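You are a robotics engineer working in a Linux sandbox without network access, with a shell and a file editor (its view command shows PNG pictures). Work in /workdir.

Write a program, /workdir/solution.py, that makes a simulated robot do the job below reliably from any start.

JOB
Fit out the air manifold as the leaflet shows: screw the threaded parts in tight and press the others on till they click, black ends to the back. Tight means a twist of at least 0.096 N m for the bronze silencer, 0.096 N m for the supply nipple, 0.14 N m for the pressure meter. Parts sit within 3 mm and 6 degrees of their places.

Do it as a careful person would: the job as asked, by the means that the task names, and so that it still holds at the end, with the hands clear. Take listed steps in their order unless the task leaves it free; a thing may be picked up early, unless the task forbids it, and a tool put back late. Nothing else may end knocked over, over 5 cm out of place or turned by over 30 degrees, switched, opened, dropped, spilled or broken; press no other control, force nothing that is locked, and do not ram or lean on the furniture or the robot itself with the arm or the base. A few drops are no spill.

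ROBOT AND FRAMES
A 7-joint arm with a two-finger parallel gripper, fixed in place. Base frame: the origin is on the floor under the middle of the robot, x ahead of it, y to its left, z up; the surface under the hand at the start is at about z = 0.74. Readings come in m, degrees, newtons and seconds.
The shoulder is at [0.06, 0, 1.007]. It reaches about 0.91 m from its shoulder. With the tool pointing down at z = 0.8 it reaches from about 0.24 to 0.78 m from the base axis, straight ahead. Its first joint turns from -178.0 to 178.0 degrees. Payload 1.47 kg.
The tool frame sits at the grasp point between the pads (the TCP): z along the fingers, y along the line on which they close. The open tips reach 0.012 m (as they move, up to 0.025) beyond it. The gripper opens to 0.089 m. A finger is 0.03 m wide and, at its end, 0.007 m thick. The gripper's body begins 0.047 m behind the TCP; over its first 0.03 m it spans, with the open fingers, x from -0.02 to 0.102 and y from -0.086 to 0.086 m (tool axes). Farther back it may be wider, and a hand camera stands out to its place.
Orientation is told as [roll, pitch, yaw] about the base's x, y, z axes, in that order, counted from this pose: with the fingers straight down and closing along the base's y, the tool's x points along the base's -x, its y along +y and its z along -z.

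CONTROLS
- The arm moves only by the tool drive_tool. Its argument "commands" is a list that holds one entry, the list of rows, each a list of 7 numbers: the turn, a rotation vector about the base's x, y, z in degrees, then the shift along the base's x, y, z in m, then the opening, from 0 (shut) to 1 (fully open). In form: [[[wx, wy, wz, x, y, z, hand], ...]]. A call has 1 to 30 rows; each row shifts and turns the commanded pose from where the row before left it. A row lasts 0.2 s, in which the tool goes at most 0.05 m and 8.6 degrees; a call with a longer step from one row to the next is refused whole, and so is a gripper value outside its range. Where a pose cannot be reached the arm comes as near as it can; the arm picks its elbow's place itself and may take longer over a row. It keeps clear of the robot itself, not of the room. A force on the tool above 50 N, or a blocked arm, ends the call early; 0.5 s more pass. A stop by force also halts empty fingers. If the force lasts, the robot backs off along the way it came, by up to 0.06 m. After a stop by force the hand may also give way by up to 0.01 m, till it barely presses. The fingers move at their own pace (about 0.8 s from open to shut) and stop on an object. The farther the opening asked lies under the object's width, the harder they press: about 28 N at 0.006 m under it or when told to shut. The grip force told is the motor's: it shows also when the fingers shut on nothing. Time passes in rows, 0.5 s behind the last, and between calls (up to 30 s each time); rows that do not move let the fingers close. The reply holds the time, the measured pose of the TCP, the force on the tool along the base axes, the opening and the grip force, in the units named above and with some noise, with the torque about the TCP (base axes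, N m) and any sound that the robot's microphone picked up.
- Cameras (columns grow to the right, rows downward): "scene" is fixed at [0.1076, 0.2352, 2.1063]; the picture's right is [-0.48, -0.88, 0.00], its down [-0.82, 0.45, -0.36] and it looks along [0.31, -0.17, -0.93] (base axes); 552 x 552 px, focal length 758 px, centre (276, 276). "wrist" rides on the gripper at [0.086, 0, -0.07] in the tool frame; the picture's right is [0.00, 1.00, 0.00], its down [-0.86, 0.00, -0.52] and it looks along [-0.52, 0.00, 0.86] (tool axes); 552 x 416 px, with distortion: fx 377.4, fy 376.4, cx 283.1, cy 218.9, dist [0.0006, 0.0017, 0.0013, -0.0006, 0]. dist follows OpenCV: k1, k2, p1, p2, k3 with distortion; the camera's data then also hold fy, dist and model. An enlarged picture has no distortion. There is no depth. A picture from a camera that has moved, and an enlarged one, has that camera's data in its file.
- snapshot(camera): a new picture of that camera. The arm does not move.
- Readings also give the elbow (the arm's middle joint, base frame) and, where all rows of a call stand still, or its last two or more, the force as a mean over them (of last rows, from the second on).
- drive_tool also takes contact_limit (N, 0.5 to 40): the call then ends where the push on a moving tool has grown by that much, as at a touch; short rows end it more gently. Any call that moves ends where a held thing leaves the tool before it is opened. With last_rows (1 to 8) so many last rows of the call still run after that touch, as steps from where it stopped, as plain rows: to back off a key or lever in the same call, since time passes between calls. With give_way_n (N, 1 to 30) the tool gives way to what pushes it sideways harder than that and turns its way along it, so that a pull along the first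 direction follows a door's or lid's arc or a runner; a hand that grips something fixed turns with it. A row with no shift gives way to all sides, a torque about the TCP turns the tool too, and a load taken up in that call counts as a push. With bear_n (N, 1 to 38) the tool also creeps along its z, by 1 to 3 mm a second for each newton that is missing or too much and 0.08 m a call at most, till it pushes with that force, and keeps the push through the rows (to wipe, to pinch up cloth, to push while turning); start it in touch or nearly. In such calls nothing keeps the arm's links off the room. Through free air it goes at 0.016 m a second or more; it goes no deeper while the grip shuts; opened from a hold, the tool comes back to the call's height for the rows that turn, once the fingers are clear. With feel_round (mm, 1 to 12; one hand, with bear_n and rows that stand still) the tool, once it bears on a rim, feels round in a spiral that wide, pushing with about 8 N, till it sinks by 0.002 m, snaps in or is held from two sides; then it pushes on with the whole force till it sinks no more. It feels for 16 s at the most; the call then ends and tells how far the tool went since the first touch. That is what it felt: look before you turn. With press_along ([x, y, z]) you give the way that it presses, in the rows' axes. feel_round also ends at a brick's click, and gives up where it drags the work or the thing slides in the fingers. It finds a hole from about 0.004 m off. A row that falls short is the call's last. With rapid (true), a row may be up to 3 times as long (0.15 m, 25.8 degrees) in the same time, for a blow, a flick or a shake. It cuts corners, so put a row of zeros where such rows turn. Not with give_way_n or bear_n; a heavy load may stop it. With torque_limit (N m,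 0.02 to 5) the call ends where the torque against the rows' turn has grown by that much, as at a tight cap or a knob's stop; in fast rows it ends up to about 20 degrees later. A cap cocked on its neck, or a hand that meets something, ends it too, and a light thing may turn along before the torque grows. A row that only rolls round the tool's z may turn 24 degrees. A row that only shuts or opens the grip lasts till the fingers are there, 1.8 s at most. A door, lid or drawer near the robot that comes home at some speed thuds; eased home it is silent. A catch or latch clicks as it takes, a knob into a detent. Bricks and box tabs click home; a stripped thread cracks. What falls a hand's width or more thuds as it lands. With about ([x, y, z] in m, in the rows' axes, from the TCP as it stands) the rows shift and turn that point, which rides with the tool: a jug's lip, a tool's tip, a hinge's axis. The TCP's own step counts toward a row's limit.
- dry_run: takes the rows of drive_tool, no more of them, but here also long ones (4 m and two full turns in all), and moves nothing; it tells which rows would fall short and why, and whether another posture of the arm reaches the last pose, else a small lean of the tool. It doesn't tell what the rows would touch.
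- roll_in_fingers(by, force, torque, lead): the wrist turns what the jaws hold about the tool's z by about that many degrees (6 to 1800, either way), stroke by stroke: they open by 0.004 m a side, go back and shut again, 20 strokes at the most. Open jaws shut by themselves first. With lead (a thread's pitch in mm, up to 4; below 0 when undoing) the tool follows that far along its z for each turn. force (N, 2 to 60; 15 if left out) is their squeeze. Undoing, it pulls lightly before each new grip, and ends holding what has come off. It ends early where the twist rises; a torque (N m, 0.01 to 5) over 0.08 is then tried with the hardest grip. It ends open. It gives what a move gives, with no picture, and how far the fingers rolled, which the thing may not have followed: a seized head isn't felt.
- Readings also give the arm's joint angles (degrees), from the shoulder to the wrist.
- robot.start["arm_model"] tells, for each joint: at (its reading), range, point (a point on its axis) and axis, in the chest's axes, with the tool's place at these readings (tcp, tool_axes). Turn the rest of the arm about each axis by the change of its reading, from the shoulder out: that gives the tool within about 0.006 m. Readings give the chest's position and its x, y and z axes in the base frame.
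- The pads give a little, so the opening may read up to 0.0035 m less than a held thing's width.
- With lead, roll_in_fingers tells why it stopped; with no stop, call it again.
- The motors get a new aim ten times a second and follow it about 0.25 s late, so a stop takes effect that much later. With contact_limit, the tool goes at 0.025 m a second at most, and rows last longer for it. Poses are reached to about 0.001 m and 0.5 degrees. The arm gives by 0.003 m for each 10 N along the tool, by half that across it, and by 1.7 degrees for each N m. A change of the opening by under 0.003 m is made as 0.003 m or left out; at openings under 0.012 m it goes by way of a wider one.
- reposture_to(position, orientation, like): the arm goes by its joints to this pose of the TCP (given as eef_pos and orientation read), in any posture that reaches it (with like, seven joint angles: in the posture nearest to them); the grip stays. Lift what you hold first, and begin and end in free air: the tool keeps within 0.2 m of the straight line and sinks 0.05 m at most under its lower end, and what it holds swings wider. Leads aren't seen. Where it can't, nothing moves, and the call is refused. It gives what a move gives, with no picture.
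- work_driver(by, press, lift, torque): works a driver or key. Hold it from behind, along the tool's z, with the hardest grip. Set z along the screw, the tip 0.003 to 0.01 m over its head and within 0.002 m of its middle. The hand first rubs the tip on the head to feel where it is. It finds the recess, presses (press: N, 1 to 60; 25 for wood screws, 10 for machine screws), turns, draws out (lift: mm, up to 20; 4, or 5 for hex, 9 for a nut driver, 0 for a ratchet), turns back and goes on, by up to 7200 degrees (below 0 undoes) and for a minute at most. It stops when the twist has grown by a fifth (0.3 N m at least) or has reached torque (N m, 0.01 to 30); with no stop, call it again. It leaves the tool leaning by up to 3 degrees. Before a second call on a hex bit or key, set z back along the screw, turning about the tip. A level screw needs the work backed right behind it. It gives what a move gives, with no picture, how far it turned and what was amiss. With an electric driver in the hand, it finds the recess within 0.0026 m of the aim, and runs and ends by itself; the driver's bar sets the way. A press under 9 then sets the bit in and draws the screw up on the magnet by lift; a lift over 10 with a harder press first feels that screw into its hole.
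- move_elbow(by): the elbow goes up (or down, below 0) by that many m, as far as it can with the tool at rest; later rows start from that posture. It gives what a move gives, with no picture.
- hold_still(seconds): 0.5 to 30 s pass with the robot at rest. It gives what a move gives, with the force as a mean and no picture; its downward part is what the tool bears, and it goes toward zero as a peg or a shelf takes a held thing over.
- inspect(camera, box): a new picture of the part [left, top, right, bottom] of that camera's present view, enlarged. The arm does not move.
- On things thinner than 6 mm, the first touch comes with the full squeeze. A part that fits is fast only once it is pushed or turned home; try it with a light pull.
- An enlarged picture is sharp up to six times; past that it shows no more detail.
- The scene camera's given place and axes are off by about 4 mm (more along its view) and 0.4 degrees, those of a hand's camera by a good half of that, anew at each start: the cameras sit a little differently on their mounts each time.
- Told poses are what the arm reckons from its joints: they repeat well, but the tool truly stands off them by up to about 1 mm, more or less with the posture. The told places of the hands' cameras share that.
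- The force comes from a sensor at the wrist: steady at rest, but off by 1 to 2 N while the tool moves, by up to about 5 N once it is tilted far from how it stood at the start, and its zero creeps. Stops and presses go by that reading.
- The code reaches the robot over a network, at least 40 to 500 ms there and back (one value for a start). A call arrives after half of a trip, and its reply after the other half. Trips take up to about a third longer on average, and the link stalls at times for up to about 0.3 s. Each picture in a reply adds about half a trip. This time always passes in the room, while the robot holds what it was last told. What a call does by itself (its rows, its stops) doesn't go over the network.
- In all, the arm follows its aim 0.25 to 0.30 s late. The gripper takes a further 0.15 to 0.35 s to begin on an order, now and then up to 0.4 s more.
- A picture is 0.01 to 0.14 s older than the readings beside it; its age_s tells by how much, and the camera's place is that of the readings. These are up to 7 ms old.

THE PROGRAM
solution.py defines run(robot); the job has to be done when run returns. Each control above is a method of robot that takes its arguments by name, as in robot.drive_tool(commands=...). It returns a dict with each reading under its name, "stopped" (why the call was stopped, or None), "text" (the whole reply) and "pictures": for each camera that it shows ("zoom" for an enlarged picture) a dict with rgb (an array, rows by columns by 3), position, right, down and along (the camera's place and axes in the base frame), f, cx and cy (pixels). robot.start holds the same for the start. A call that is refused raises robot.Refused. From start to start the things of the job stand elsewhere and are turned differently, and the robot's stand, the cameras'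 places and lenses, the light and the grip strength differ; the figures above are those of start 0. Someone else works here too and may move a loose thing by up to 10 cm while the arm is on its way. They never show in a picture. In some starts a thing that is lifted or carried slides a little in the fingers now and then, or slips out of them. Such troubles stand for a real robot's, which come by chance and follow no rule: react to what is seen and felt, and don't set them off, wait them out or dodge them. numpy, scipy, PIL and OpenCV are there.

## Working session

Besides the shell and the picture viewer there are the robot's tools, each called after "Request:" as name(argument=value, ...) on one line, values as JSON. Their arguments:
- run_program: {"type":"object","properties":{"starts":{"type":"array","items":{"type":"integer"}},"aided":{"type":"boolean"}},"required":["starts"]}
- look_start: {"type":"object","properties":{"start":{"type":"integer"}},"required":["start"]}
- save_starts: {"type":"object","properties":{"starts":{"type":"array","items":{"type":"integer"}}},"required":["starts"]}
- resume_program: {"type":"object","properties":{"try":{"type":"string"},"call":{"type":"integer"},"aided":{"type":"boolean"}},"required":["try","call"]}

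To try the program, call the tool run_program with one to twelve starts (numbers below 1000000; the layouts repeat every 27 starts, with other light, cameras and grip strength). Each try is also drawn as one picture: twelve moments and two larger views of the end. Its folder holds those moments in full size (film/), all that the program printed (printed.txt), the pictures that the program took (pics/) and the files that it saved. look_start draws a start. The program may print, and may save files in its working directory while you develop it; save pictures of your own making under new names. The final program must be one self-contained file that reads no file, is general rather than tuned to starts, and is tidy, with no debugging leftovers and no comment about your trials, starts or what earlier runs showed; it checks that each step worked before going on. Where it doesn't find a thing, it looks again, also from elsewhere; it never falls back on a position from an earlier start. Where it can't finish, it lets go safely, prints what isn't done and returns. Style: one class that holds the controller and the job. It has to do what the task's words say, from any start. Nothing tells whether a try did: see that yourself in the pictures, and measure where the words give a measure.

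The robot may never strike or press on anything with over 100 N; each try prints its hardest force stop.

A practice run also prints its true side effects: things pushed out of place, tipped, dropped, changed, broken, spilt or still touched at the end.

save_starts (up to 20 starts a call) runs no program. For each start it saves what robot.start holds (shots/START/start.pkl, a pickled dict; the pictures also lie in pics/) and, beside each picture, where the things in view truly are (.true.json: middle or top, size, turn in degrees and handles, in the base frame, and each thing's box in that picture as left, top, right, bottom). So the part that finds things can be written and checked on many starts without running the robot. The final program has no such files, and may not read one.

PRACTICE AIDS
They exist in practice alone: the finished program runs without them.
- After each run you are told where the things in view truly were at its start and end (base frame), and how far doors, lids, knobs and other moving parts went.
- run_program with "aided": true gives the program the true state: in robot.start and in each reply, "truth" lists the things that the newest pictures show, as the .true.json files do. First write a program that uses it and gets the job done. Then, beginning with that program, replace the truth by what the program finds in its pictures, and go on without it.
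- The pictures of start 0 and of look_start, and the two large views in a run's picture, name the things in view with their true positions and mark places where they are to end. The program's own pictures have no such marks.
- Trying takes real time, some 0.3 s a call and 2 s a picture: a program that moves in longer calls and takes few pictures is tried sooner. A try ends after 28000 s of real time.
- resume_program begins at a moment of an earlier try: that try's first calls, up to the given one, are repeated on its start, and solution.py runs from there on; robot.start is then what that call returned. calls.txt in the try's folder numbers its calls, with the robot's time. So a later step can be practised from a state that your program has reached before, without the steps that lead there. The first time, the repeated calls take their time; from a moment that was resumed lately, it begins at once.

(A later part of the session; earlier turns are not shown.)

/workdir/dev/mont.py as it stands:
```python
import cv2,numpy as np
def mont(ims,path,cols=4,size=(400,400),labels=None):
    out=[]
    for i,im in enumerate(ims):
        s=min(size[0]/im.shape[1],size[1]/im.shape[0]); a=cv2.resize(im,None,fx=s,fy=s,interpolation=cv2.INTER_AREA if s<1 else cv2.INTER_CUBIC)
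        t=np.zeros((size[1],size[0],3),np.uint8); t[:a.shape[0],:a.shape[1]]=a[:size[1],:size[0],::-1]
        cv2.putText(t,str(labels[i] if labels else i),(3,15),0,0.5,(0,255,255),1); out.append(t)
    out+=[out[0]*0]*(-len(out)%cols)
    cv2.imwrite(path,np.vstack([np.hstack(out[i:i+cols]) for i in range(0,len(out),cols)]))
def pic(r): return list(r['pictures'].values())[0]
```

```bash
cd /workdir; sed -n 1,380p dev/src/e_job.py
```

```text
from d_plan import *
import time, pickle  #D
#---


# ---------------------------------------------------------------- the job

SURVEY = [(0.45, -0.36), (0.7, -0.36), (0.68, 0), (0.45, 0), (0.45, 0.36), (0.7, 0.36)]
SEARCH = np.array([(x, y) for x in (0.34, 0.56, 0.78) for y in np.arange(-0.6, 0.61, 0.2)])
THREAD_PITCH = 1.5
HARDEST_PUSH = 38
ARM_YIELD = 0.7 * MM
MOVES_PER_STEP = 16


class ManifoldJob:
    """Drives the robot through the leaflet's steps. A RuntimeError is a setback, after which the step is taken up anew."""

    def __init__(self, robot):
        self.robot, self.arm, self.lens = robot, arm_from(robot.start), robot.start['pictures']['wrist']
        self.clicked = False
        self.note(robot.start)
        self.aim, self.opening, self.held = self.tool, FULL_OPENING, None
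        self.gains, self.mount, self.level = np.ones(3), np.eye(4), 0.74
        self.fixtures, self.loose, self.fitted, self.lost, self.failed = NOTHING, [], [], [], []
        self.manifold = self.holder = self.bench = None
        self.last_seen = self.tool[:3, 3]

    def trace(self, *words):  #D
        print(f"{self.reply['t']:7.1f}", *[np.round(w, 2).tolist() if isinstance(w, (np.ndarray, float)) else w for w in words])  #D

    def keep(self, tag, view, *items):  #D
        pass  #D

    # ------------------------------------------------------------ moving

    def note(self, reply):
        axes = Rotation.from_euler('xyz', reply['orientation'], degrees=True).as_matrix() @ FINGERS_DOWN
        self.reply, self.tool = reply, pose(reply['eef_pos'], axes)
        self.posture, self.width = np.radians(reply['joint angles']), reply['grip_width']
        self.clicked |= any(line.startswith('heard') and 'snap' in line for line in reply['text'].splitlines())
        known = ('t:', 'eef_pos', 'orientation', 'contact_force', 'ft_torque', 'grip_width', 'gripper_force', 'joint angles', 'elbow', 'chest', 'joints allow', 'mean force', 'stops so far')  #D
        extra = [line for line in reply['text'].split('\n') if not line.startswith(known) and 'as much as was asked' not in line]  #D
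        if extra and reply['t'] > 0: self.trace('   >>', extra, 'F', reply['contact_force'], 'w', reply['grip_width'], 'z', reply['eef_pos'][2])  #D

    def drive(self, *goals, stride=0.025, **options):
        """Moves straight from goal to goal. Returns whether the move was stopped."""
        rows, start, hand = [], self.aim, self.opening / FULL_OPENING
        for goal in goals:
            shift, twist = goal[:3, 3] - start[:3, 3], turn_between(start, goal)
            count = int(max(np.linalg.norm(shift) / stride, np.linalg.norm(twist) / 6)) + 1
            rows += [[*twist / count, *shift / count, hand]] * count + [[0] * 6 + [hand]]
            start = goal
        for first in range(0, len(rows), 30):
            self.note(self.robot.drive_tool(commands=[np.array(rows[first:first + 30]).tolist()], **options))
            if self.reply['stopped']:
                way = unit(goal[:3, 3] - self.aim[:3, 3])
                on_line = pose(way * (way @ (self.tool[:3, 3] - goal[:3, 3]))) @ goal
                self.aim = on_line if 'contact_limit' in options else self.tool
                break
        else:
            self.aim = goal
        self.check_hold()
        return bool(self.reply['stopped'])

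    def rise(self, height=HOVER):
        self.drive(raised(self.aim, height), stride=0.012)

    def lower(self, height, force=3):
        """Feels its way down till the TCP is at that height. Returns whether it touched."""
        return self.drive(raised(self.aim, height - self.aim[2, 3]), stride=0.002, contact_limit=force)

    def bear_down(self, force):
        """Pushes down with that force, feeling round for the way in."""
        still = [[0] * 6 + [float(self.opening / FULL_OPENING)]] * 3
        self.note(self.robot.drive_tool(commands=[still], bear_n=force, feel_round=3, press_along=[0, 0, -1]))
        self.aim = self.tool

    def push(self, line):
        """Pushes along a line, harder by stages, till a click is heard. The arm yields askew, so each stage corrects its aim."""
        zero = np.array(self.reply['contact_force'])
        for _ in range(9):
            felt = zero - self.reply['contact_force']
            wanted = line * min(HARDEST_PUSH, felt @ line + 9)
            stopped = self.drive(pose((wanted - felt) * ARM_YIELD) @ self.aim, stride=0.002)
            self.trace('   push', self.tool[:3, 3] / MM, self.reply['contact_force'])  #D
            if stopped or self.clicked:
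                break

    def set_fingers(self, opening):
        self.opening = min(opening, FULL_OPENING)
        self.note(self.robot.drive_tool(commands=[[[0] * 6 + [float(self.opening / FULL_OPENING)]]]))

    def settle(self, goal):
        """Comes to rest at a pose. The joints stick a little, so it comes from one side each time and corrects its aim."""
        run_up, aim = pose(3 * MM * unit(np.cross(Z, goal[:3, 3])) + 5 * MM * Z), goal
        for _ in range(2):
            self.drive(run_up @ aim, aim)
            miss = ((goal - self.tool) @ [0, 0, 0.03, 1])[:3]
            if np.hypot(*miss[:2]) < 0.25 * MM:
                break
            aim = goal @ inverse(self.tool) @ aim
        if np.linalg.norm(miss) > MM: self.trace('   SETTLED', _ + 1, miss / MM, turn_between(self.tool, goal))  #D

    def obstacles(self, apart=None, margin=1.5 * MM):
        return joined([self.fixtures] + [solids_of(part) for part in self.fitted if part is not apart]
                      + [solids_of(part, margin) for part in self.loose if part is not apart])

    def room(self, postures):
        """How far the arm, the hand and its load stay from all that is known, and from whatever may lie on the bench."""
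        hand = [PALM, finger_solids(self.width)]
        if self.held:
            hand.append(placed(inverse(self.held.hand), self.held.kind.shape.solids))
        world = joined([self.obstacles(), box(250, 2000, -2000, 2000, 0, self.level / MM + 30)])
        return np.minimum(clearance(placed(forward(self.arm, postures)[0], joined(hand)), world, 0.03),
                          clearance(link_solids(self.arm, postures), world, 0.03))

    def route(self, posture):
        """Postures that lead to the given one with room to spare, over the lowest arch that does."""
        ends = np.array([self.posture, posture])
        tools, room = forward(self.arm, ends)[0], self.room(ends)
        arches = [(first, last) for first in (0, 0.04, 0.09, 0.16, 0.27) for last in (0, 0.04, 0.09, 0.16, 0.27)]
        for inward, widening in ((0.3, 0.3), (0.3, 0.04), (1.2, 0.04)):
            for lifts in np.array(sorted(arches, key=sum)):
                tops = raised(tools, lifts)
                tops[:, :2, 3] *= 1 - inward * lifts[:, None]
                corners = [ends[0], *follow(self.arm, tops, ends)[0][lifts > 0], ends[1]]
                path = np.concatenate([np.linspace(a, b, int(np.abs(a - b).max() / 0.06) + 6) for a, b in zip(corners, corners[1:])])
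                distances = np.linalg.norm(forward(self.arm, path)[0][:, None, :3, 3] - tools[:, :3, 3], axis=2)
                if np.all(self.room(path) > np.minimum(0.025, (room + widening * distances).min(axis=1)) - 2 * MM):
                    return corners
        raise RuntimeError('no free way for the arm')

    def reposture(self, posture, goal):
        """One leg of a route: by the joints, or else with the tool along the same curve."""
        orientation = Rotation.from_matrix(goal[:3, :3] @ FINGERS_DOWN).as_euler('xyz', degrees=True)
        try:
            self.note(self.robot.reposture_to(position=goal[:3, 3].tolist(), orientation=orientation.tolist(),
                                              like=np.degrees(posture).tolist()))
            self.aim = self.tool if self.reply['stopped'] else goal
        except self.robot.Refused:
            self.trace('   REFUSED', np.degrees(self.posture), np.degrees(posture), goal[:3, 3], orientation, bool(self.held))  #D
            curve = np.linspace(self.posture, posture, int(np.abs(posture - self.posture).max() / 0.25) + 2)
            self.drive(*forward(self.arm, curve)[0][1:-1], goal)
        if np.abs(self.posture - posture).max() > 0.35: self.trace('   POSTURE OFF', np.degrees(posture), np.degrees(self.posture - posture))  #D
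        self.check_hold()
        if self.reply['stopped'] or np.linalg.norm((self.tool - goal)[:3, 3]) > 0.02:
            raise RuntimeError('the arm was stopped on its way')

    def travel(self, posture, goal):
        """Goes to a pose, in that posture."""
        corners = self.route(posture)
        stops = np.concatenate([np.linspace(a, b, int(np.abs(a - b)[:6].max() / 1.2) + 2)[1:] for a, b in zip(corners, corners[1:])])
        for stop, tool in zip(stops, [*forward(self.arm, stops)[0][:-1], goal]):
            self.reposture(stop, tool)
        self.note(self.robot.hold_still(seconds=0.5))
        self.check_hold()

    def check_hold(self):
        """Notices a slip. A part that the fingers have caught again is gripped anew; else they make sure to be empty."""
        if self.held and (self.width < max(self.opening + 3 * MM, 5 * MM) or 'left the tool' in str(self.reply['stopped'])):
            held, self.last_seen = self.held, self.tool[:3, 3]
            self.set_fingers(self.opening)
            if self.width > max(self.opening + 1.5 * MM, 5 * MM):
                self.set_fingers(max(self.width - 12 * MM, 0))
            if self.width < max(self.opening + 3 * MM, 5 * MM):
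                self.held = None
                self.set_fingers(held.width + 8 * MM)
            held.width = self.width
            raise RuntimeError(f'the {held.kind.name} slipped {"in" if self.held else "out of"} the fingers')

    # ------------------------------------------------------------ looking

    def face(self, target, distance, tilts=(15, 30), away=None, above=0):
        """Points the wrist camera at a target, if possible from another side than `away`.

        The target shows `above` degrees over the picture's middle, where the fingers don't hide it."""
        tilt, side, roll = np.array(np.meshgrid(tilts, np.arange(0, 360, 45), np.arange(0, 360, 45))).reshape(3, -1)
        aspects = pose(target) @ turn(Z, side) @ turn(Y, tilt) @ turn(Z, roll)
        for stretch in (1, 1.4):
            sights = aspects @ pose(stretch * distance * Z, FINGERS_DOWN)
            goals = sights @ turn(X, -above) @ inverse(pose(CAMERA_PLACE, CAMERA_AXES))
            postures, costs = reach(self.arm, goals, self.posture, 2)
            costs += 0.2 * np.abs(postures - self.posture).sum(axis=1) + 0.01 * tilt
            if away is not None:
                costs += 0.1 * (40 - angle(sights[:, :3, 2], away)).clip(0)
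            costs += 5 * (first_hits(sights[:, :3, 3], np.tile(target + 0.012 * Z, (len(sights), 1)), self.fixtures).max(axis=1) > 0)
            costs[self.room(postures) < 0.02] = np.inf
            best = costs.argmin()
            if np.isfinite(costs[best]):
                self.travel(postures[best], goals[best])
                return sights[best, :3, 2]
        raise RuntimeError('no place to look from')

    def fingers(self):
        return placed(self.tool, finger_solids(self.width + 5 * MM * bool(self.held)), 2.5 * MM)

    def snapshot(self):
        return self.robot.snapshot(camera='wrist')['pictures']['wrist'], self.fingers()

    def views(self, shots):
        return [view_of(picture, self.gains, self.mount, hand) for picture, hand in shots]

    def close_up(self, point, radius):
        """An enlarged view of the room round a point."""
        local = carry(inverse(self.tool @ pose(CAMERA_PLACE, CAMERA_AXES) @ self.mount), point)
        centre = self.lens['f'] * local[:2] / local[2] + [self.lens['cx'], self.lens['cy']]
        half, size = self.lens['f'] * radius / local[2], np.array(self.lens['rgb'].shape[1::-1])
        corners = np.append((centre - half).clip(0, size - 70), (centre + half).clip(70, size))
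        picture = self.robot.inspect(camera='wrist', box=corners.astype(int).tolist())['pictures']['zoom']
        return view_of(picture, self.gains, self.mount, self.fingers())

    def shots_of(self, places, distance):
        shots = []
        for x, y in places:
            try:
                self.face(np.array([x, y, self.level]), distance, (0, 15, 30), above=6)
                shots.append(self.snapshot())
            except RuntimeError:
                continue
        return shots

    def survey(self):
        """Finds the leaflet, the manifold and the holder, corrects the camera's told place, and lists the parts."""
        scene = self.robot.start['pictures']['scene']
        scene = view_of(scene, mat_gains([scene]))
        leaflet = find_fixture(LEAFLET, [scene], raised(LEAFLET_LEAN, self.level), 'white', 0.09, LEAFLET.middle, 0.12)
        self.fixtures = joined([placed(leaflet.frame @ inverse(LEAFLET_LEAN), LEAFLET_SOLIDS, 0.03),
                                box(250, 2000, -2000, 2000, 0, self.level / MM + 60)])
        shots = []
        for places in (SURVEY, SEARCH):
            shots += self.shots_of(places, 0.42)
            self.gains = mat_gains([picture for picture, _ in shots])
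            views = self.views(shots)
            manifold = find_fixture(MANIFOLD, views, pose((self.level + 0.036) * Z), 'green', 4 * MM, np.array([-19, 21, 0]) * MM, 0.01)
            holder = find_fixture(HOLDER, views, pose((self.level + 0.018) * Z), 'white', 35 * MM, np.zeros(3), 0.06)
            self.trace('first', manifold and manifold.share, holder and holder.share)  #D
            if manifold and holder and min(manifold.share, holder.share) > 0.55:
                break
        else:
            raise RuntimeError('the manifold and the holder were not both found')
        close = []
        for fixture in (manifold, holder):
            sight = None
            for _ in range(2):
                sight = self.face(fixture.frame[:3, 3], 0.27, away=sight)
                close.append(self.snapshot())
        manifold = fit(MANIFOLD, manifold.frame, self.views(shots + close), (3, 3, 3, 0.2, 0.2, 1), (3, 2, 1.2, 0.8, 0.8), calibrate=True)
        self.mount, self.manifold, self.level = manifold.mount, manifold.frame, manifold.frame[2, 3] - 0.036
        views = self.views(shots + close)
        holder = fit(HOLDER, holder.frame, views, (5, 5, 9, 0.2, 0.2, 1), (6, 3, 2, 1.2, 0.8))
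        leaflet = fit(LEAFLET, leaflet.frame, views + [scene], (9, 9, 3, 0.3, 0.3, 3), (15, 9, 6, 4))
        self.holder, self.bench = holder.frame, bench_outline(views + [scene], self.level)
        self.fixtures = joined([placed(self.manifold, MANIFOLD_SOLIDS), placed(self.holder, HOLDER_SOLIDS),
                                placed(leaflet.frame @ inverse(LEAFLET_LEAN), LEAFLET_SOLIDS, 6 * MM)])
        self.trace('fixtures', manifold.share, holder.share, leaflet.share, self.manifold[:3, 3] / MM, self.holder[:3, 3] / MM, 'mount', self.mount[:3, 3] / MM)  #D
        found = find_parts(KINDS.values(), views[:len(shots)], self.level, self.bench, self.fixtures)
        self.loose = [Record(kind=match.kind, frame=match.frame, floor=match.floor, known=False)
                      for match in distinct(found, self.missing())]
        self.last_seen = self.holder[:3, 3]
        self.trace('missing', self.missing())  #D

    def missing(self):
        """The names of the parts that are still to be looked for."""
        names = [name for name, _, _ in STEPS]
        for name in [part.kind.name for part in self.fitted + self.loose + [self.held] * bool(self.held)] + self.lost:
            names.remove(name)
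        return names

    def scan(self, place):
        """Looks round a place: strikes off the parts that are gone, and lists the missing ones that bear a closer look."""
        for view in self.views(self.shots_of([place[:2]], 0.3)):
            for part in self.loose:
                match = fit(part.kind.shape, part.frame, [view], (1, 1, 1, 1, 1, 3), (2, 1.5), others=self.obstacles(part, 0))
                if match.share < 0.65 * part.kind.least_share and match.gain < -0.1 * part.kind.shape.size:
                    self.trace('   gone', part.kind.name, match.share, match.gain / MM)  #D
                    self.forget(part)
            self.keep('scan', view, *[(part.kind.shape, part.frame) for part in self.loose])  #D
            for find, *where in ((find_parts, [view], self.level, self.bench),
                                 (find_on_top, view, self.holder, HOLDER_SOLIDS[1][0], WIDE_HOLES + NARROW_HOLES),
                                 (find_on_top, view, self.manifold, MANIFOLD_SOLIDS[1][0], [step[1:] for step in STEPS])):
                kinds = [kind for kind in KINDS.values() if kind.name in self.missing()]
                found = [match for match in find(kinds, *where, self.obstacles()) if self.has_room(match)]
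                for match in distinct(found, 2 * self.missing()):
                    if match.kind.name in self.missing():
                        self.trace('   new', match.kind.name, match.frame[:3, 3] / MM, match.gain / match.kind.shape.size)  #D
                        self.loose.insert(0, Record(kind=match.kind, frame=match.frame, floor=match.floor, known=False))
                        self.study(self.loose[0])
        self.trace('missing', self.missing())  #D

    def search(self):
        """Looks for missing parts where one was last seen, then all over the bench. Those not found are given up."""
        places = np.concatenate([SEARCH, [self.last_seen[:2], self.holder[:2, 3]], carry(self.manifold, [0.09 * Y, -0.09 * Y])[:, :2]])
        places = places[np.argsort(np.linalg.norm(places - self.last_seen[:2], axis=1))]
        for place in np.concatenate([places, places + [0.05, 0.1]]):
            if self.missing():
                self.scan(place)
        self.lost += self.missing()

    def has_room(self, part):
        """Whether a part can be where it seems to be; only an upright one may reach into a fixture."""
        others = [solids_of(other) for other in self.fitted + self.loose if other is not part]
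        return clearance(solids_of(part), joined(others + [NOTHING if part.frame[2, 2] > 0.97 else self.fixtures]))[0] > -4.5 * MM

    def forget(self, part):
        self.loose, self.last_seen = [other for other in self.loose if other is not part], part.frame[:3, 3]

    def study(self, part):
        """Finds a part's pose anew in close views from two sides. A part that isn't there is struck off the list."""
        kind, shape, others = part.kind, part.kind.shape, self.obstacles(part, 0)
        middle, sight, views, frames = carry(part.frame, shape.middle), None, [], [part.frame]
        for _ in range(2):
            sight = self.face(middle, 0.21, (15, 30, 45), sight, above=9)
            views.append(self.close_up(middle, 0.6 * shape.size + 0.02))
            pixel = project(views[-1], carry(part.frame, kind.anchor))
            frames += [match.frame for match in match_part(kind, views[-1], pixel, part.floor, others)]
        resting = [fit(shape, frame, views, (3, 3, 0.7, 1, 1, 5), others=others) for frame in frames]
        leaning = [fit(shape, match.frame, views, (5, 5, 5, 15, 15, 10), (4, 3, 2, 1.2, 0.8), others=others) for match in resting]
        resting, leaning = (max(matches, key=lambda match: match.gain) for matches in (resting, leaning))
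        best = leaning if leaning.share > resting.share + 0.08 else resting
        self.trace('study', kind.name, 'shares', resting.share, leaning.share, 'tilt', angle(best.frame[:3, 2], Z), 'at', carry(best.frame, shape.middle) / MM, 'low', (carry(best.frame, shape.corners)[:, 2].min() - part.floor) / MM)  #D
        for view in views: self.keep('study', view, (shape, best.frame))  #D
        part.frame = best.frame
        part.known = best.share > kind.least_share and best.length > 1.5 * shape.size and self.has_room(part)
        if not part.known: self.trace('   REJECT', best.length / shape.size, self.has_room(part))  #D
        if not part.known:
            self.forget(part)
        return part.known

    def locate(self, kind):
        """A loose part of that kind whose pose is known."""
        for _ in range(4):
            self.search()
            part = next((part for part in self.loose if part.kind is kind), None)
            if not part:
                raise LookupError(f'no {kind.name} was found')
            if part.known or self.study(part):
                return part
        raise RuntimeError(f'the {kind.name} is not seen clearly')

    # ------------------------------------------------------------ planning

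    def sites(self, kind, purpose, obstacles, near):
        """Where a part can be stood up or laid down; places at which that has just failed are left out."""
        if purpose == 'stand' and kind.stem:
            sites = self.holder @ pose(np.pad(WIDE_HOLES if kind.torque else NARROW_HOLES, ((0, 0), (0, 1))) * MM)
        else:
            sites = free_spots(self.level, self.bench, obstacles, near)
        fresh = [all(np.linalg.norm((site - move.placing.site)[:3, 3]) > 0.02 for move in self.failed if move.carried) for site in sites]
        return sites[fresh] if any(fresh) else sites

    def best_placing(self, kind, purpose, hand, width, near, sites, obstacles):
        """Where to put down a part that is held so, with an eye on the grasp that has to follow."""
        options = placings(self.arm, near, kind, purpose, hand, width, sites, self.level, obstacles)[:10]
        for option in options if purpose != 'fit' else []:
            onward = grasps(self.arm, option.posture, KINDS[kind.name], option.frame, 'stand' if purpose == 'lay' else 'fit',
                            option.site[2, 3], self.level, obstacles)
            option.cost += onward[0].cost if onward else 20
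            if onward and purpose == 'stand':
                return option
        return min(options, key=lambda option: option.cost, default=None)

    def plan(self, part, seat, lays):
        """The next move for a part: fitting it if it stands, else standing it up, else laying it where that can be done."""
        obstacles = self.obstacles(part)
        charges = dict(stand=4, lay=6 + 4 * lays) if seat is None else dict(fit=0, stand=4, lay=6 + 4 * lays)
        rough = roughly(part.kind, part.frame)
        move = (self.best_move(part, part.kind, charges, seat, obstacles)
                or self.best_move(part, rough, dict(lay=0), seat, obstacles)
                or self.best_move(part, rough, dict(lay=0), seat, placed(np.eye(4), obstacles, -3 * MM)))
        if not move:
            self.forget(part)
            self.loose.append(Record(**{**vars(part), 'known': False}))
            raise RuntimeError(f'no way to take the {part.kind.name}')
        self.trace('plan', part.kind.name, move.purpose, 'ROUGH' * (move.kind is rough), 'w', move.grasp.width / MM, 'theta', angle(move.grasp.hand[:3, 2], -Z), 'lean', angle(move.grasp.tool[:3, 2], -Z), 'costs', move.grasp.cost, move.placing.cost, 'early', move.placing.early / MM)  #D
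        return move

    def best_move(self, part, kind, charges, seat, obstacles):
        """The best grasp and placing for any of the purposes, each of which has its charge."""
        best = None
```

```bash
cd /workdir; sed -n 380,730p dev/src/e_job.py
```

```text
        best = None
        for purpose, charge in charges.items():
            options = grasps(self.arm, self.posture, kind, part.frame, purpose, part.floor, self.level, obstacles)
            if not options:
                continue
            for grasp in options:
                grasp.cost += 3 * sum(np.abs(grasp.tool - move.grasp.tool).max() < 0.25 for move in self.failed)
            sites = seat[None] if purpose == 'fit' else self.sites(kind, purpose, obstacles, part.frame[:3, 3])
            tried = 0
            for grasp in sorted(options, key=lambda grasp: grasp.cost)[:25]:
                if tried == (3 if purpose == 'fit' else 1) or best and charge + grasp.cost > best.cost:
                    break
                placing = self.best_placing(kind, purpose, grasp.hand, grasp.width, grasp.posture, sites, obstacles)
                if placing:
                    tried, cost = tried + 1, charge + grasp.cost + placing.cost
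                    if not best or cost < best.cost:
                        best = Record(kind=kind, purpose=purpose, grasp=grasp, placing=placing, cost=cost, carried=False)
        return best

    def hemmed_in(self):
        """A part that can be taken now, but no longer once the manifold is fitted out."""
        finished = joined(placed(self.seat(x, y), KINDS[name].shape.solids) for name, x, y in STEPS)
        for part in self.loose:
            now, later = self.obstacles(part), joined([self.fixtures, finished])
            if clearance(solids_of(part), finished, 0.15)[0] < 0.15 and (
                    not self.can_take(part, placed(np.eye(4), later, MM)) and self.can_take(part, now)):
                self.trace('HEMMED', part.kind.name)  #D
                if part.known or self.study(part):
                    return part
        return None

    def can_take(self, part, obstacles):
        return any(grasps(self.arm, self.posture, part.kind, part.frame, purpose, part.floor, self.level, obstacles)
                   for purpose in ('stand', 'lay'))

    def seat(self, x, y):
        return self.manifold @ pose([x * MM, y * MM, 0])

    # ------------------------------------------------------------ taking up and putting down

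    def pick(self, part, move):
        """Takes a part, after a last look from just above, and lifts it. Returns whether it came free."""
        kind, shape, grasp, others = part.kind, part.kind.shape, move.grasp, self.obstacles(part, 0)
        part.known = False
        self.set_fingers(grasp.opening)
        self.travel(grasp.posture, raised(grasp.tool, HOVER))
        view = self.close_up(carry(part.frame, shape.middle), 0.6 * shape.size + 0.015)
        match = max((fit(shape, pose(shift) @ part.frame, [view], (2, 2, 0.4, 0.5, 0.5, 4), others=others)
                     for shift in 4 * MM * np.array([0 * X, X, -X, Y, -Y])), key=lambda match: match.gain)
        self.trace('   hover share', match.share, 'shift', (match.frame - part.frame)[:3, 3] / MM, turn_between(part.frame, match.frame))  #D
        self.keep('hover', view, (shape, match.frame))  #D
        if match.share < kind.least_share - 0.03:
            raise RuntimeError(f'the {kind.name} is not where it was')
        goal = match.frame @ grasp.hand
        if kind.round and abs(part.frame[2, 2]) > 0.97:
            goal[:3, :3] = grasp.tool[:3, :3]
        part.frame = match.frame
        self.drive(raised(goal, 0.032))
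        if self.drive(goal, stride=0.005, contact_limit=6) and self.tool[2, 3] > goal[2, 3] + 2.5 * MM:
            raise RuntimeError('the hand met something on its way down')
        self.trace('   down', (self.tool - goal)[:3, 3] / MM, bool(self.reply['stopped']), self.reply['contact_force'])  #D
        self.set_fingers(grasp.least - 7 * MM)
        self.trace('   grip', self.width / MM, self.reply['contact_force'])  #D
        if not grasp.least < self.width < grasp.width + 3 * MM:
            self.set_fingers(grasp.opening)
            raise RuntimeError(f'the fingers missed the {kind.name}')
        self.forget(part)
        self.held = Record(kind=kind, hand=inverse(part.frame) @ self.tool, width=self.width)
        move.carried = True
        return not self.drive(raised(self.aim, HOVER), stride=0.004, contact_limit=9)

    def let_go(self):
        """Opens the fingers. Returns the part as it was left."""
        held, self.held = self.held, None
        part = Record(kind=held.kind, frame=self.tool @ inverse(held.hand), floor=self.level, known=False)
        self.set_fingers(self.width + 8 * MM)
        return part

    def put_down(self, purpose, placing):
        """Leaves the held part in a hole of the holder, or on the bench."""
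        if purpose == 'stand' and self.held.kind.stem and placing.site[2, 3] > self.level + 0.015:
            frame = self.enter(purpose, placing, (HOLDER, self.holder))
        else:
            frame, goal = placing.frame, placing.frame @ self.held.hand
            self.travel(placing.posture, raised(goal, 0.025))
            self.lower(goal[2, 3] - 4 * MM)
            self.trace('   bench', bool(self.reply['stopped']), (self.tool - goal)[:3, 3] / MM, self.reply['contact_force'])  #D
            if self.tool[2, 3] > goal[2, 3] + 0.013:
                raise RuntimeError('something lies in the way')
        part = self.let_go()
        part.frame, part.floor, part.known = frame, placing.site[2, 3], purpose == 'stand'
        self.loose.insert(0, part)
        self.rise()

    def put_aside(self):
        """Leaves the held part wherever that can be done safely."""
        held, obstacles, near = self.held, self.obstacles(), self.tool[:3, 3]
        bench = self.sites(held.kind, 'lay', obstacles, near)
        for purpose, sites in (('stand', self.sites(held.kind, 'stand', obstacles, near)), ('lay', bench),
                               ('stand', raised(bench, held.kind.stem))):
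            placing = (top_in_hand(held.kind, purpose, held.hand[None, :3, :3])[1][0]
                       and self.best_placing(held.kind, purpose, held.hand, held.width, self.posture, sites, obstacles))
            if placing:
                self.trace('aside', purpose, placing.site[:3, 3])  #D
                try:
                    return self.put_down(purpose, placing)
                except RuntimeError:
                    self.back_off()
                    if not self.held:
                        raise
        self.drive(pose(bench[0, :3, 3] + 0.12 * Z, self.aim[:3, :3]), contact_limit=8)
        self.lower(self.level)
        self.loose.insert(0, self.let_go())
        self.rise()

    def back_off(self):
        """Lifts the hand clear of the work."""
        self.rise(np.clip(self.level + 0.12 - self.tool[2, 3], 0, 0.05))

    # ------------------------------------------------------------ finding a hole

    def see_held(self, view, tool):
        """Finds how the part sits in the fingers. One view tells that only across the line of sight."""
        held, shape = self.held, self.held.kind.shape
        frame = tool @ inverse(held.hand)
        axes = axes_along(carry(frame, shape.middle) - view.frame[:3, 3], tool[:3, 1])
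        steady = fit(shape, frame, [view], (1.5, 1.5, 0.3, 1.5, 3, 1.5), axes=axes)
        slid = max((fit(shape, pose(shift * MM * axes[:, 0]) @ frame, [view], (3, 1.5, 0.7, 2, 12, 2), (4, 3, 2, 1.2, 0.8), axes=axes)
                    for shift in (0, -5, 5, -10, 10)), key=lambda match: match.gain)
        match = slid if slid.share > steady.share + 0.08 else steady
        change = inverse(tool) @ match.frame, inverse(held.hand)  #D
        self.trace('   held shares', steady.share, slid.share, 'shift', (change[0] - change[1])[:3, 3] / MM, 'turn', turn_between(*change[::-1]))  #D
        held.hand = inverse(match.frame) @ tool
        return match.frame

    def see_site(self, view, site, fixture, part):
        """Corrects a place on a fixture by what a close view shows round the part."""
        others = joined([solids_of(other, MM) for other in self.fitted + self.loose + [part]])
        local = fit(*fixture, [view], (1.5, 1.5, 0.7, 0.1, 0.1, 0.3), (2, 1.2, 0.8), others=others)
        moved = local.frame @ inverse(fixture[1]) @ site
        self.trace('   site share', local.share, (moved - site)[:3, 3] / MM)  #D
        self.keep('site', view, (part.kind.shape, part.frame), (fixture[0], local.frame))  #D
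        return moved

    def aligned(self, site):
        """The tool's pose that seats the held part at a site; a round part keeps the way it is turned."""
        if self.held.kind.round:
            site = pose(site[:3, 3], axes_along(site[:3, 2], (self.tool @ inverse(self.held.hand))[:3, 1]))
        return site @ self.held.hand

    def touch_beside(self, goal, view, tool):
        """Sets the part down beside its hole, which tells how far from the camera it sits in the fingers."""
        held, kind = self.held, self.held.kind
        shifts = 0.01 * turn(Z, np.arange(0, 360, 45))[:, :3, :3] @ unit(goal[:3, 1] * [1, 1, 0])
        spots = pose(shifts + kind.lead * Z) @ goal
        solids = joined([PALM, finger_solids(self.width), placed(inverse(held.hand), kind.shape.solids, -2 * MM)])
        others = joined([solids_of(part) for part in self.fitted + self.loose] + [NOTHING])
        spot = spots[np.argmax(clearance(placed(spots, solids), others, 5 * MM) + 0.2 * np.abs(shifts @ goal[:3, 1]))]
        self.drive(raised(spot, 0.01))
        touched = self.lower(spot[2, 3] - 7 * MM)
        error = (self.tool @ inverse(held.hand))[2, 3] - (spot @ inverse(held.hand))[2, 3]
        self.trace('   beside', touched, error / MM)  #D
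        self.rise(6 * MM)
        if not touched or error > 8 * MM:
            raise RuntimeError(f'the {kind.name} does not touch down where it should')
        frame = tool @ inverse(held.hand)
        sight = unit(carry(frame, kind.shape.middle) - view.frame[:3, 3])
        frame = pose(-error * np.append(sight[:2] * sight[2] / (sight[2] ** 2 + 0.08), 1)) @ frame
        if abs(error) > MM:
            frame = fit(kind.shape, frame, [view], (1.5, 1.5, 0.1, 2, 2, 2), (2, 1.2, 0.8)).frame
            self.trace('   refit', (inverse(tool) @ frame - inverse(held.hand))[:3, 3] / MM, turn_between(tool @ inverse(held.hand), frame))  #D
        held.hand = inverse(frame) @ tool

    def enter(self, purpose, placing, fixture):
        """Brings the held part into the hole at a site. Returns the pose that the part has once it is seated."""
        held, kind, obstacles = self.held, self.held.kind, self.obstacles()
        for attempt in range(4):
            if attempt:
                placing = self.best_placing(kind, purpose, held.hand, held.width, self.posture, placing.site[None], obstacles)
                if not placing:
                    break
            self.travel(placing.posture, raised(placing.frame @ held.hand, kind.lead + 0.02))
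            tool, frame = self.tool, self.tool @ inverse(held.hand)
            view = self.close_up((carry(frame, kind.shape.middle) + placing.site[:3, 3]) / 2, 0.035 + 0.4 * kind.shape.size)
            site = self.see_site(view, placing.site, fixture, Record(kind=kind, frame=self.see_held(view, tool)))
            self.touch_beside(self.aligned(site), view, tool)
            goal = self.aligned(site)
            early = tips_below(goal, self.width, site[2, 3])
            room = hand_room(raised(goal, early + 4 * MM), self.width + 4 * MM, None, self.level, obstacles)[0]
            if room > 0 and early < kind.lead + (-2 * MM if purpose == 'fit' else 1.5 * MM):
                self.settle(raised(goal, kind.lead + 4 * MM))
                entered = goal[2, 3] + kind.lead - np.clip(kind.lead - early, 1.8 * MM, 2.6 * MM)
                self.lower(goal[2, 3] + max(early - 4 * MM, -0.5 * MM), 4)
                self.trace('   entry', bool(self.reply['stopped']), (self.tool - goal)[:3, 3] / MM, 'early', early / MM, self.reply['contact_force'])  #D
                if self.tool[2, 3] > entered:
                    self.bear_down(7 if purpose == 'fit' else 3)
                    self.trace('   felt', (self.tool - goal)[:3, 3] / MM, self.reply['contact_force'])  #D
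                if self.tool[2, 3] < entered:
                    return goal @ inverse(held.hand)
            self.trace('   AGAIN', room / MM, early / MM)  #D
            self.rise(0.02)
        raise RuntimeError(f'the {kind.name} does not find its hole')

    # ------------------------------------------------------------ fitting

    def proud(self, part):
        """How far a part stands above its seat, as seen from where the hand is; None if it is not there."""
        kind, shape = part.kind, part.kind.shape
        view = self.close_up(carry(part.frame, shape.middle), 0.03 + 0.4 * shape.size)
        starts = [raised(part.frame @ turn(Z, yaw), height * MM) for height in (0, 4, 8) for yaw in ((0, 20, 40) if kind.torque else (0,))]
        match = max((fit(shape, frame, [view], (0.3, 0.3, 4, 0.5, 0.5, 15 if kind.round else 0.5), others=self.obstacles(part, 0))
                     for frame in starts), key=lambda match: match.gain)
        self.trace('   proud', match.share, (match.frame - part.frame)[:3, 3] / MM)  #D
        self.keep('proud', view, (shape, match.frame))  #D
        return (match.frame - part.frame)[2, 3] if match.share > 0.35 else None

    def screw_home(self, part, hand):
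        """Turns a part, with the hand upright on its axis, till it takes twice the twist asked for."""
        upright = pose(carry(part.frame, hand[2, 3] * Z), axes_along(-part.frame[:3, 2], self.tool[:3, 1]))
        upright = raised(upright, max(self.tool[2, 3] - upright[2, 3], 4.5 * MM + tips_below(upright, self.width, part.frame[2, 3])))
        self.trace('   upright', (upright - self.tool)[:3, 3] / MM, turn_between(self.tool, upright))  #D
        self.drive(upright)
        rolled = 0
        for _ in range(4):
            self.note(self.robot.roll_in_fingers(by=1800, lead=THREAD_PITCH, torque=2 * part.kind.torque))
            self.aim, rolled = self.tool, rolled + abs(self.reply['fingers rolled'])
            tight = 'twist' in str(self.reply['stopped'])
            if tight:
                break
        self.trace('   rolled', rolled, (self.tool - upright)[:3, 3] / MM)  #D
        self.rise()
        height = self.proud(part)
        return tight and (rolled > 700 if height is None else height < 2.5 * MM)

    def press_home(self, part):
        """Presses a part home with the shut fingertips, unless it has clicked already."""
        kind = part.kind
        self.rise()
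        height = self.proud(part)
        hands = pose(kind.crown + tip_reach(0) * Z) @ turn(Z, [90, -90]) @ pose(axes=FINGERS_DOWN)
        for _ in range(2):
            if self.clicked or height is None:
                break
            options = [(placing, hand) for hand in hands for placing in placings(
                self.arm, self.posture, kind, 'fit', hand, 0, part.frame[None], self.level, self.obstacles(part))[:1]]
            if not options:
                break
            placing, hand = min(options, key=lambda option: option[0].cost)
            goal = placing.frame @ hand
            self.travel(placing.posture, raised(goal, HOVER))
            self.set_fingers(0)
            self.settle(raised(goal, kind.lead + 4 * MM))
            if self.lower(goal[2, 3] - 3 * MM, 4):
                self.trace('   crown', (self.tool - goal)[:3, 3] / MM, self.reply['contact_force'])  #D
                self.push(-unit(part.frame[:3, :3] @ (kind.crown * [1.6, 1.6, 1])))
            self.drive(raised(goal, HOVER), stride=0.012)
            height = self.proud(part)
        return self.clicked and (height is None or height < 3 * MM)

    def make_fast(self, frame):
        """Lets go of the part in its seat, and screws or presses it home."""
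        hand, part = self.held.hand, self.let_go()
        part.frame, part.floor = frame, frame[2, 3]
        self.loose.insert(0, part)
        if not (self.screw_home(part, hand) if part.kind.torque else self.press_home(part)):
            raise RuntimeError(f'the {part.kind.name} did not go home')
        self.forget(part)
        self.fitted.append(part)

    def leave_stuck(self, seat):
        """Lets go of a part that withstands a pull. If it is in that seat, it has taken hold there after all."""
        self.trace('FAST')  #D
        if np.linalg.norm((self.tool @ inverse(self.held.hand) - seat)[:3, 3]) > 8 * MM:
            raise RuntimeError(f'the {self.let_go().kind.name} does not come free')
        self.clicked = True
        self.make_fast(self.aligned(seat) @ inverse(self.held.hand))

    def install(self, placing):
        """Puts the held part into its place on the manifold and makes it fast."""
        self.clicked = False
        frame = self.enter('fit', placing, (MANIFOLD, self.manifold))
        if not self.held.kind.torque and not self.clicked:
            if getattr(self, 'soft', False): return self.make_fast(frame)  #D
            self.bear_down(32)
        self.make_fast(frame)

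    # ------------------------------------------------------------ the steps

    def do_step(self, name, x, y):
        """Brings a part of that kind to its seat, in as many moves as it takes. Returns whether that was done."""
        kind, seat, lays, trouble, self.failed = KINDS[name], self.seat(x, y), 0, None, []
        for _ in range(MOVES_PER_STEP):
            move = None
            try:
                if trouble is not None:
                    self.empty_hand()
                    self.scan(trouble)
                    trouble = None
                self.search()
                part = not self.failed and self.hemmed_in() or self.locate(kind)
                move = self.plan(part, seat if part.kind is kind else None, lays)
                if not self.pick(part, move):
                    self.leave_stuck(seat)
                    return True
                if move.purpose == 'fit':
                    self.install(move.placing)
                    return True
                lays += move.purpose == 'lay'
                self.put_down(move.purpose, move.placing)
            except (RuntimeError, self.robot.Refused) as setback:
                print(f'{name}: {setback}; trying again')
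                trouble = self.tool[:3, 3]
                self.failed += [move] * bool(move)
            except LookupError as loss:
                print(loss)
                break
        self.empty_hand()
        return False

    def empty_hand(self):
        self.back_off()
        if self.held:
            self.put_aside()

    def run(self):
        undone = list(STEPS)
        undone = getattr(self, 'steps', undone)  #D
        try:
            self.survey()
            for step in list(undone):
                self.trace('=====', step, 'cpu', time.process_time())  #D
                if self.do_step(*step):
                    undone.remove(step)
            self.face(self.manifold[:3, 3], 0.35)
        except (RuntimeError, self.robot.Refused) as setback:
            print(f'giving up: {setback}')
            self.back_off()
        print('not fitted: ' + ', '.join(name for name, _, _ in undone) if undone else 'all parts are fitted')


def run(robot):
    ManifoldJob(robot).run()
```

```bash
cd /workdir; cat dev/devrun.py dev/build.py dev/sm.py dev/lt.sh dev/kv.py
```

```text
import sys,os; sys.path.insert(0,'/workdir/dev/src')
import e_job
from e_job import *
import traceback
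class Dev(ManifoldJob):
    n=0
    def keep(self,tag,view,*items):
        self.n+=1; os.makedirs('k',exist_ok=True)
        t=self.reply['t']
        pickle.dump((Record(**{**vars(view),'rgb':np.uint8(view.rgb.clip(0,255)+.5)}),[([k for k,v in {**MODELS,'M':MANIFOLD,'H':HOLDER}.items() if v is s][0],f) for s,f in items],self.tool),open(f'k/{t:07.1f}_{self.n:03d}_{tag}.pkl','wb'))
def go(robot,steps=None,patch=None,cls=Dev):
    sys.stdout=open('out.txt','w',buffering=1)
    s=int(os.getcwd().split('start')[-1])
    job=cls(robot); job.number=s
    if patch: patch(job,s)
    if steps is not None: job.steps=[STEPS[i] for i in (steps(s) if callable(steps) else steps)]
    try: job.run()
    except Exception: traceback.print_exc(file=sys.stdout)
    job.trace('END cpu',time.process_time())
"""build.py [out] [keep]: joins the sources; `keep` leaves the #D lines in"""
import sys,re
out=sys.argv[1] if len(sys.argv)>1 else '/workdir/solution.py'
text=''
for n in ('a_geom','b_models','c_vision','d_plan','e_job'):
    s=open(f'/workdir/dev/src/{n}.py').read()
    if '#---\n' in s: s=s.split('#---\n',1)[1]
    text+=s
text=''.join(l for l in text.splitlines(True) if not l.rstrip().endswith('#D'))
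text=re.sub(r'\n{3,}(?=    \S)','\n\n',text); text=re.sub(r'\n{4,}','\n\n\n',text)
compile(text,out,'exec'); open(out,'w').write(text); print(out,len(text.splitlines()),'lines')
import sys,glob,re,collections,os
run=sys.argv[1]; skip=sys.argv[2] if len(sys.argv)>2 else '^$'
for d in sorted(glob.glob(f'/workdir/runs/{run}_start*'),key=lambda d:int(d.split('start')[-1])):
    f=d+'/out.txt' if os.path.exists(d+'/out.txt') else d+'/printed.txt'
    t=0; ev=[]; c=collections.Counter()
    for l in open(f):
        m=re.match(r'\s*(\d+\.\d) ',l)
        if m: t=int(float(m.group(1)))
        for k in ('REFUSED','AGAIN','SETTLED','POSTURE','ROUGH','HEMMED','FAST','crown','thud','felt','plan '):
            if k in l: c[k.strip()]+=1
        if 'force on the tool' in l and 'as much as' not in l: ev.append((t,'FORCESTOP'))
        if not m and not re.search(skip,l): ev.append((t,l.strip().replace('; trying again','').replace('the ','')[:90]))
    out=[]
    for t,e in ev:
        if out and out[-1][1]==e: out[-1][2]+=1
        else: out.append([t,e,1])
    print('##',d.split('start')[-1],dict(c),'|','; '.join(f'{t} {e}'+(f' x{n}' if n>1 else '') for t,e,n in out))
#!/bin/bash
# usage: lt.sh run start t0 t1 ; env G = grep -v pattern
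awk -v a=$3 -v b=$4 '{ if ($1+0>0) t=$1+0; if (t>=a && t<=b) print }' /workdir/runs/$1_start$2/out.txt | sed "s/; the commanded pose is now the measured one//; s/the tool went since the first touch/went/; s/stopped in row [0-9]*: it sank and bears again, or is held from two sides/SANK/; s/, /,/g; s/  */ /g; s/stopped: the twist at the wrist rose to the torque asked for/TIGHT/; s/; trying again//" | grep -v -E "${G:-^$}" | cut -c1-${W:-170}
# usage: kv.py cols size file-or-glob...
from vt import *
import glob
def show(files,cols=4,size=380,out='/workdir/tmp/a.png',dots=True):
    ims=[];lab=[]
    for f in files:
        v,items,T=pickle.load(open(f,'rb')); v.rgb=np.float32(v.rgb)
        im=draw(v,[({**MODELS,'M':MANIFOLD,'H':HOLDER}[n],fr) for n,fr in items] if dots else [])
        h,w=im.shape[:2]; m=max(h,w); im=cv2.copyMakeBorder(im,0,m-h,0,m-w,0)
        ims.append(im); lab.append(f.split('start')[1].split('/')[0]+' '+f.split('/')[-1][:-4].lstrip('0'))
    mont(ims,out,cols,(size,size),lab)
if __name__=='__main__':
    show([f for g in sys.argv[3:] for f in sorted(glob.glob(g))],int(sys.argv[1]),abs(int(sys.argv[2])),dots=int(sys.argv[2])>0)
```

```bash
cd /workdir; G='push|site share|held shares' W=150 dev/lt.sh 018 6 440 620 | head -60; ls runs/018_start6 runs/018_start6/film; ls runs/018_start6/k | grep scan | head -20
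```

```text
 440.4 bench True [0.02,-0.51,-0.14] [0.0,0.2,0.2]
 451.5 study silencer shares 0.98 0.97 tilt 97.31 at [398.87,-520.65,749.25] low -0.71
 451.5 plan silencer stand w 16.0 theta 38.31 lean 59.0 costs 4.16 2.23 early 0.0
 459.3 hover share 0.97 shift [0.48,-0.35,0.11] [-0.03,0.02,0.08]
 462.8 down [0.04,-0.57,-0.5] False [0.5,-0.8,0.1]
 464.2 grip 15.1 [0.3,-0.9,0.1]
 478.5 beside True 0.17
 483.3 entry False [-0.01,-0.47,0.09] early 0.0 [0.1,0.1,1.6]
 486.2 plan silencer fit w 22.0 theta 0.13 lean 0.06 costs 1.78 0.24 early 0.0
 495.3 hover share 0.9 shift [0.22,0.13,-0.18] [0.31,0.09,2.03]
 498.7 down [-0.23,-0.07,-0.48] False [0.2,0.5,0.3]
 500.2 grip 20.8 [0.6,0.8,0.6]
 504.6 >> ['stopped: the held thing left the tool'] F [-1.3,0.0,1.0] w 0.01 z 0.86
silencer: the silencer slipped out of the fingers
 510.1 missing ['silencer']
 515.0 missing ['silencer']
 520.0 missing ['silencer']
 525.1 missing ['silencer']
 529.9 missing ['silencer']
 535.0 missing ['silencer']
 540.9 missing ['silencer']
 544.2 missing ['silencer']
 547.6 missing ['silencer']
 553.6 missing ['silencer']
 557.2 missing ['silencer']
 561.3 missing ['silencer']
 566.5 missing ['silencer']
 570.8 missing ['silencer']
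 575.1 missing ['silencer']
 579.7 missing ['silencer']
 585.0 missing ['silencer']
 591.3 missing ['silencer']
 596.0 missing ['silencer']
 600.6 missing ['silencer']
 604.3 missing ['silencer']
 612.0 missing ['silencer']
 615.1 missing ['silencer']
runs/018_start6:
calls.txt
film
film.png
k
out.txt
pics
printed.txt
solution.py

runs/018_start6/film:
00_0s.png
01_41s.png
02_80s.png
03_113s.png
04_266s.png
05_431s.png
06_663s.png
07_928s.png
08_1207s.png
09_1409s.png
10_1645s.png
11_1873s.png
00510.1_026_scan.pkl
00515.0_027_scan.pkl
00520.0_028_scan.pkl
00525.1_029_scan.pkl
00529.9_030_scan.pkl
00535.0_031_scan.pkl
00540.9_032_scan.pkl
00544.2_033_scan.pkl
00547.6_034_scan.pkl
00553.6_035_scan.pkl
00557.2_036_scan.pkl
00561.3_037_scan.pkl
00566.5_038_scan.pkl
00570.8_039_scan.pkl
00575.1_040_scan.pkl
00579.7_041_scan.pkl
00585.0_042_scan.pkl
00591.3_043_scan.pkl
00596.0_044_scan.pkl
00600.6_045_scan.pkl
```

View /workdir/runs/018_start6/film.png

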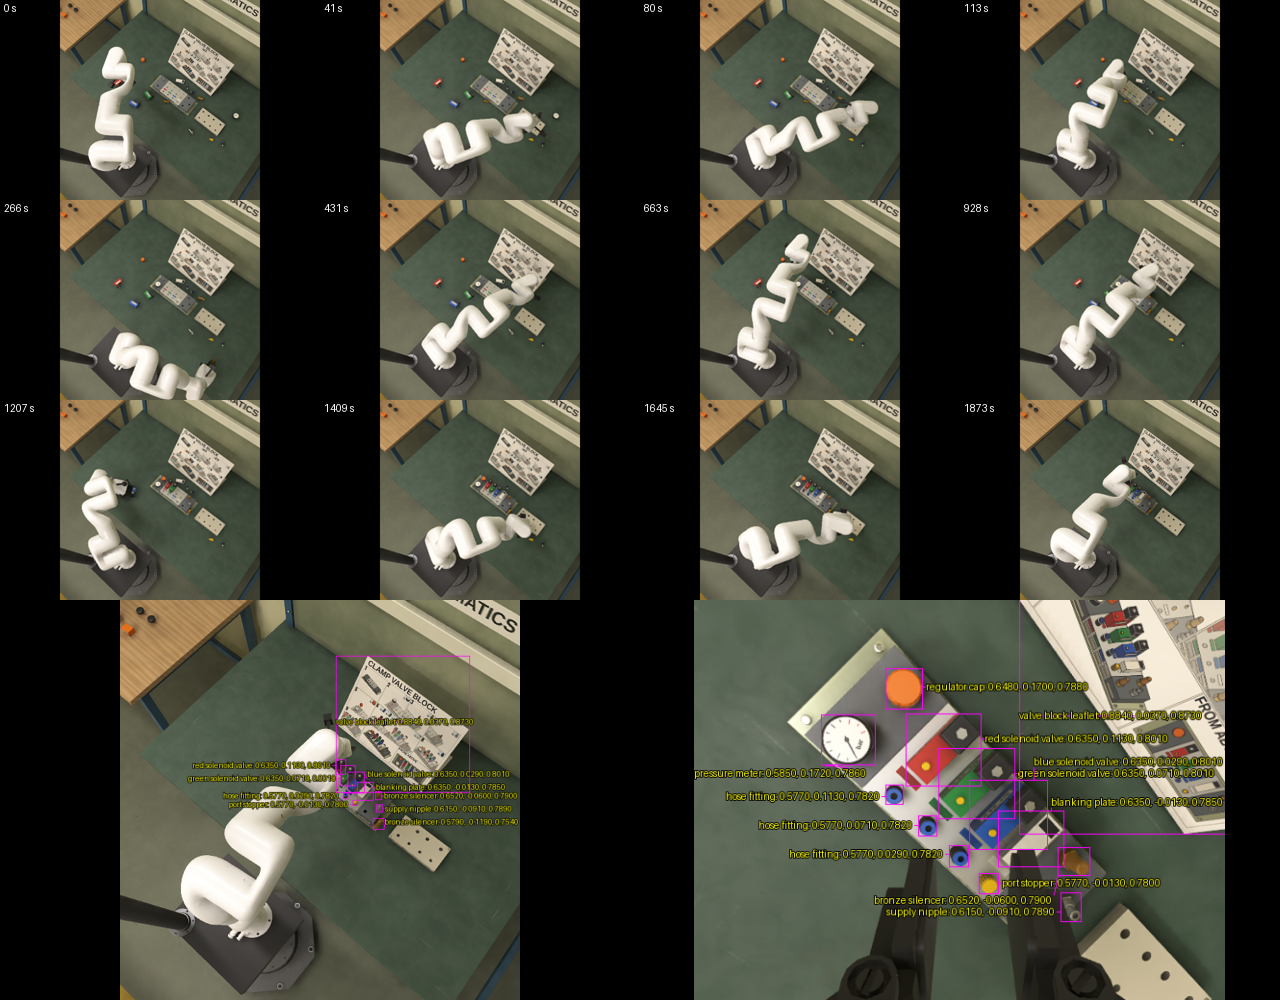

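```bash
cd /workdir/dev; ls ../runs/018_start6/k | grep scan | wc -l; python3 kv.py 3 -430 '../runs/018_start6/k/005[12]*scan.pkl' '../runs/018_start6/k/0053*scan.pkl'; cat vt.py
```

```text
53
import sys; sys.path.insert(0,'/workdir/dev/src')
from d_plan import *
import pickle,time
from mont import mont,pic
S=(1,3,5,8,9,10,11,14,17,23,24,26)
NAMES={'pressure meter':'meter','bronze silencer':'silencer','supply nipple':'nipple','regulator cap':'cap','red solenoid valve':'red','green solenoid valve':'green','blue solenoid valve':'blue','blanking plate':'blank','hose fitting':'fitting','port stopper':'stopper'}
def tool(r): return pose(r['eef_pos'],Rotation.from_euler('xyz',r['orientation'],degrees=True).as_matrix()@FINGERS_DOWN)
def load(s,mount=np.eye(4)):
    th,L=pickle.load(open(f'/workdir/runs/008_start{s}/log.pkl','rb'))
    g=mat_gains([pic(l[1]) for l in L if l[0]=='survey'])
    V=[(l[0],view_of(pic(l[1]),g,mount,placed(tool(l[2]),finger_solids(l[2]["grip_width"]),2.5*MM))) for l in L[1:]]
    return th,L,V
def draw(view,items,zoom=1,reach=1,crop=None,others=None):
    im=(view.rgb*1.3).clip(0,255).astype(np.uint8)
    im=cv2.resize(im,None,fx=zoom,fy=zoom,interpolation=cv2.INTER_CUBIC)
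    for shape,frame in items:
        e=find_edges(shape,frame,view,reach*MM,others)
        if not e: continue
        for u,m,o,p in zip((project(view,e.points)+.5)*zoom-.5,e.merit,e.offsets,e.pitch):
            cv2.circle(im,(int(u[0]*16),int(u[1]*16)),20,(0,255,255) if m>0.3 and abs(o)<2*max(p,.25*MM) else (255,0,255),-1,cv2.LINE_AA,4)
    if crop is not None:
        shape,frame=items[0]; u=(project(view,carry(frame,shape.corners))+.5)*zoom
        c=(u.min(0)+u.max(0))/2; h=np.ptp(u,axis=0).max()*crop/2
        im=cv2.getRectSubPix(im,(int(2*h),int(2*h)),tuple(map(float,c)))
    return im
```

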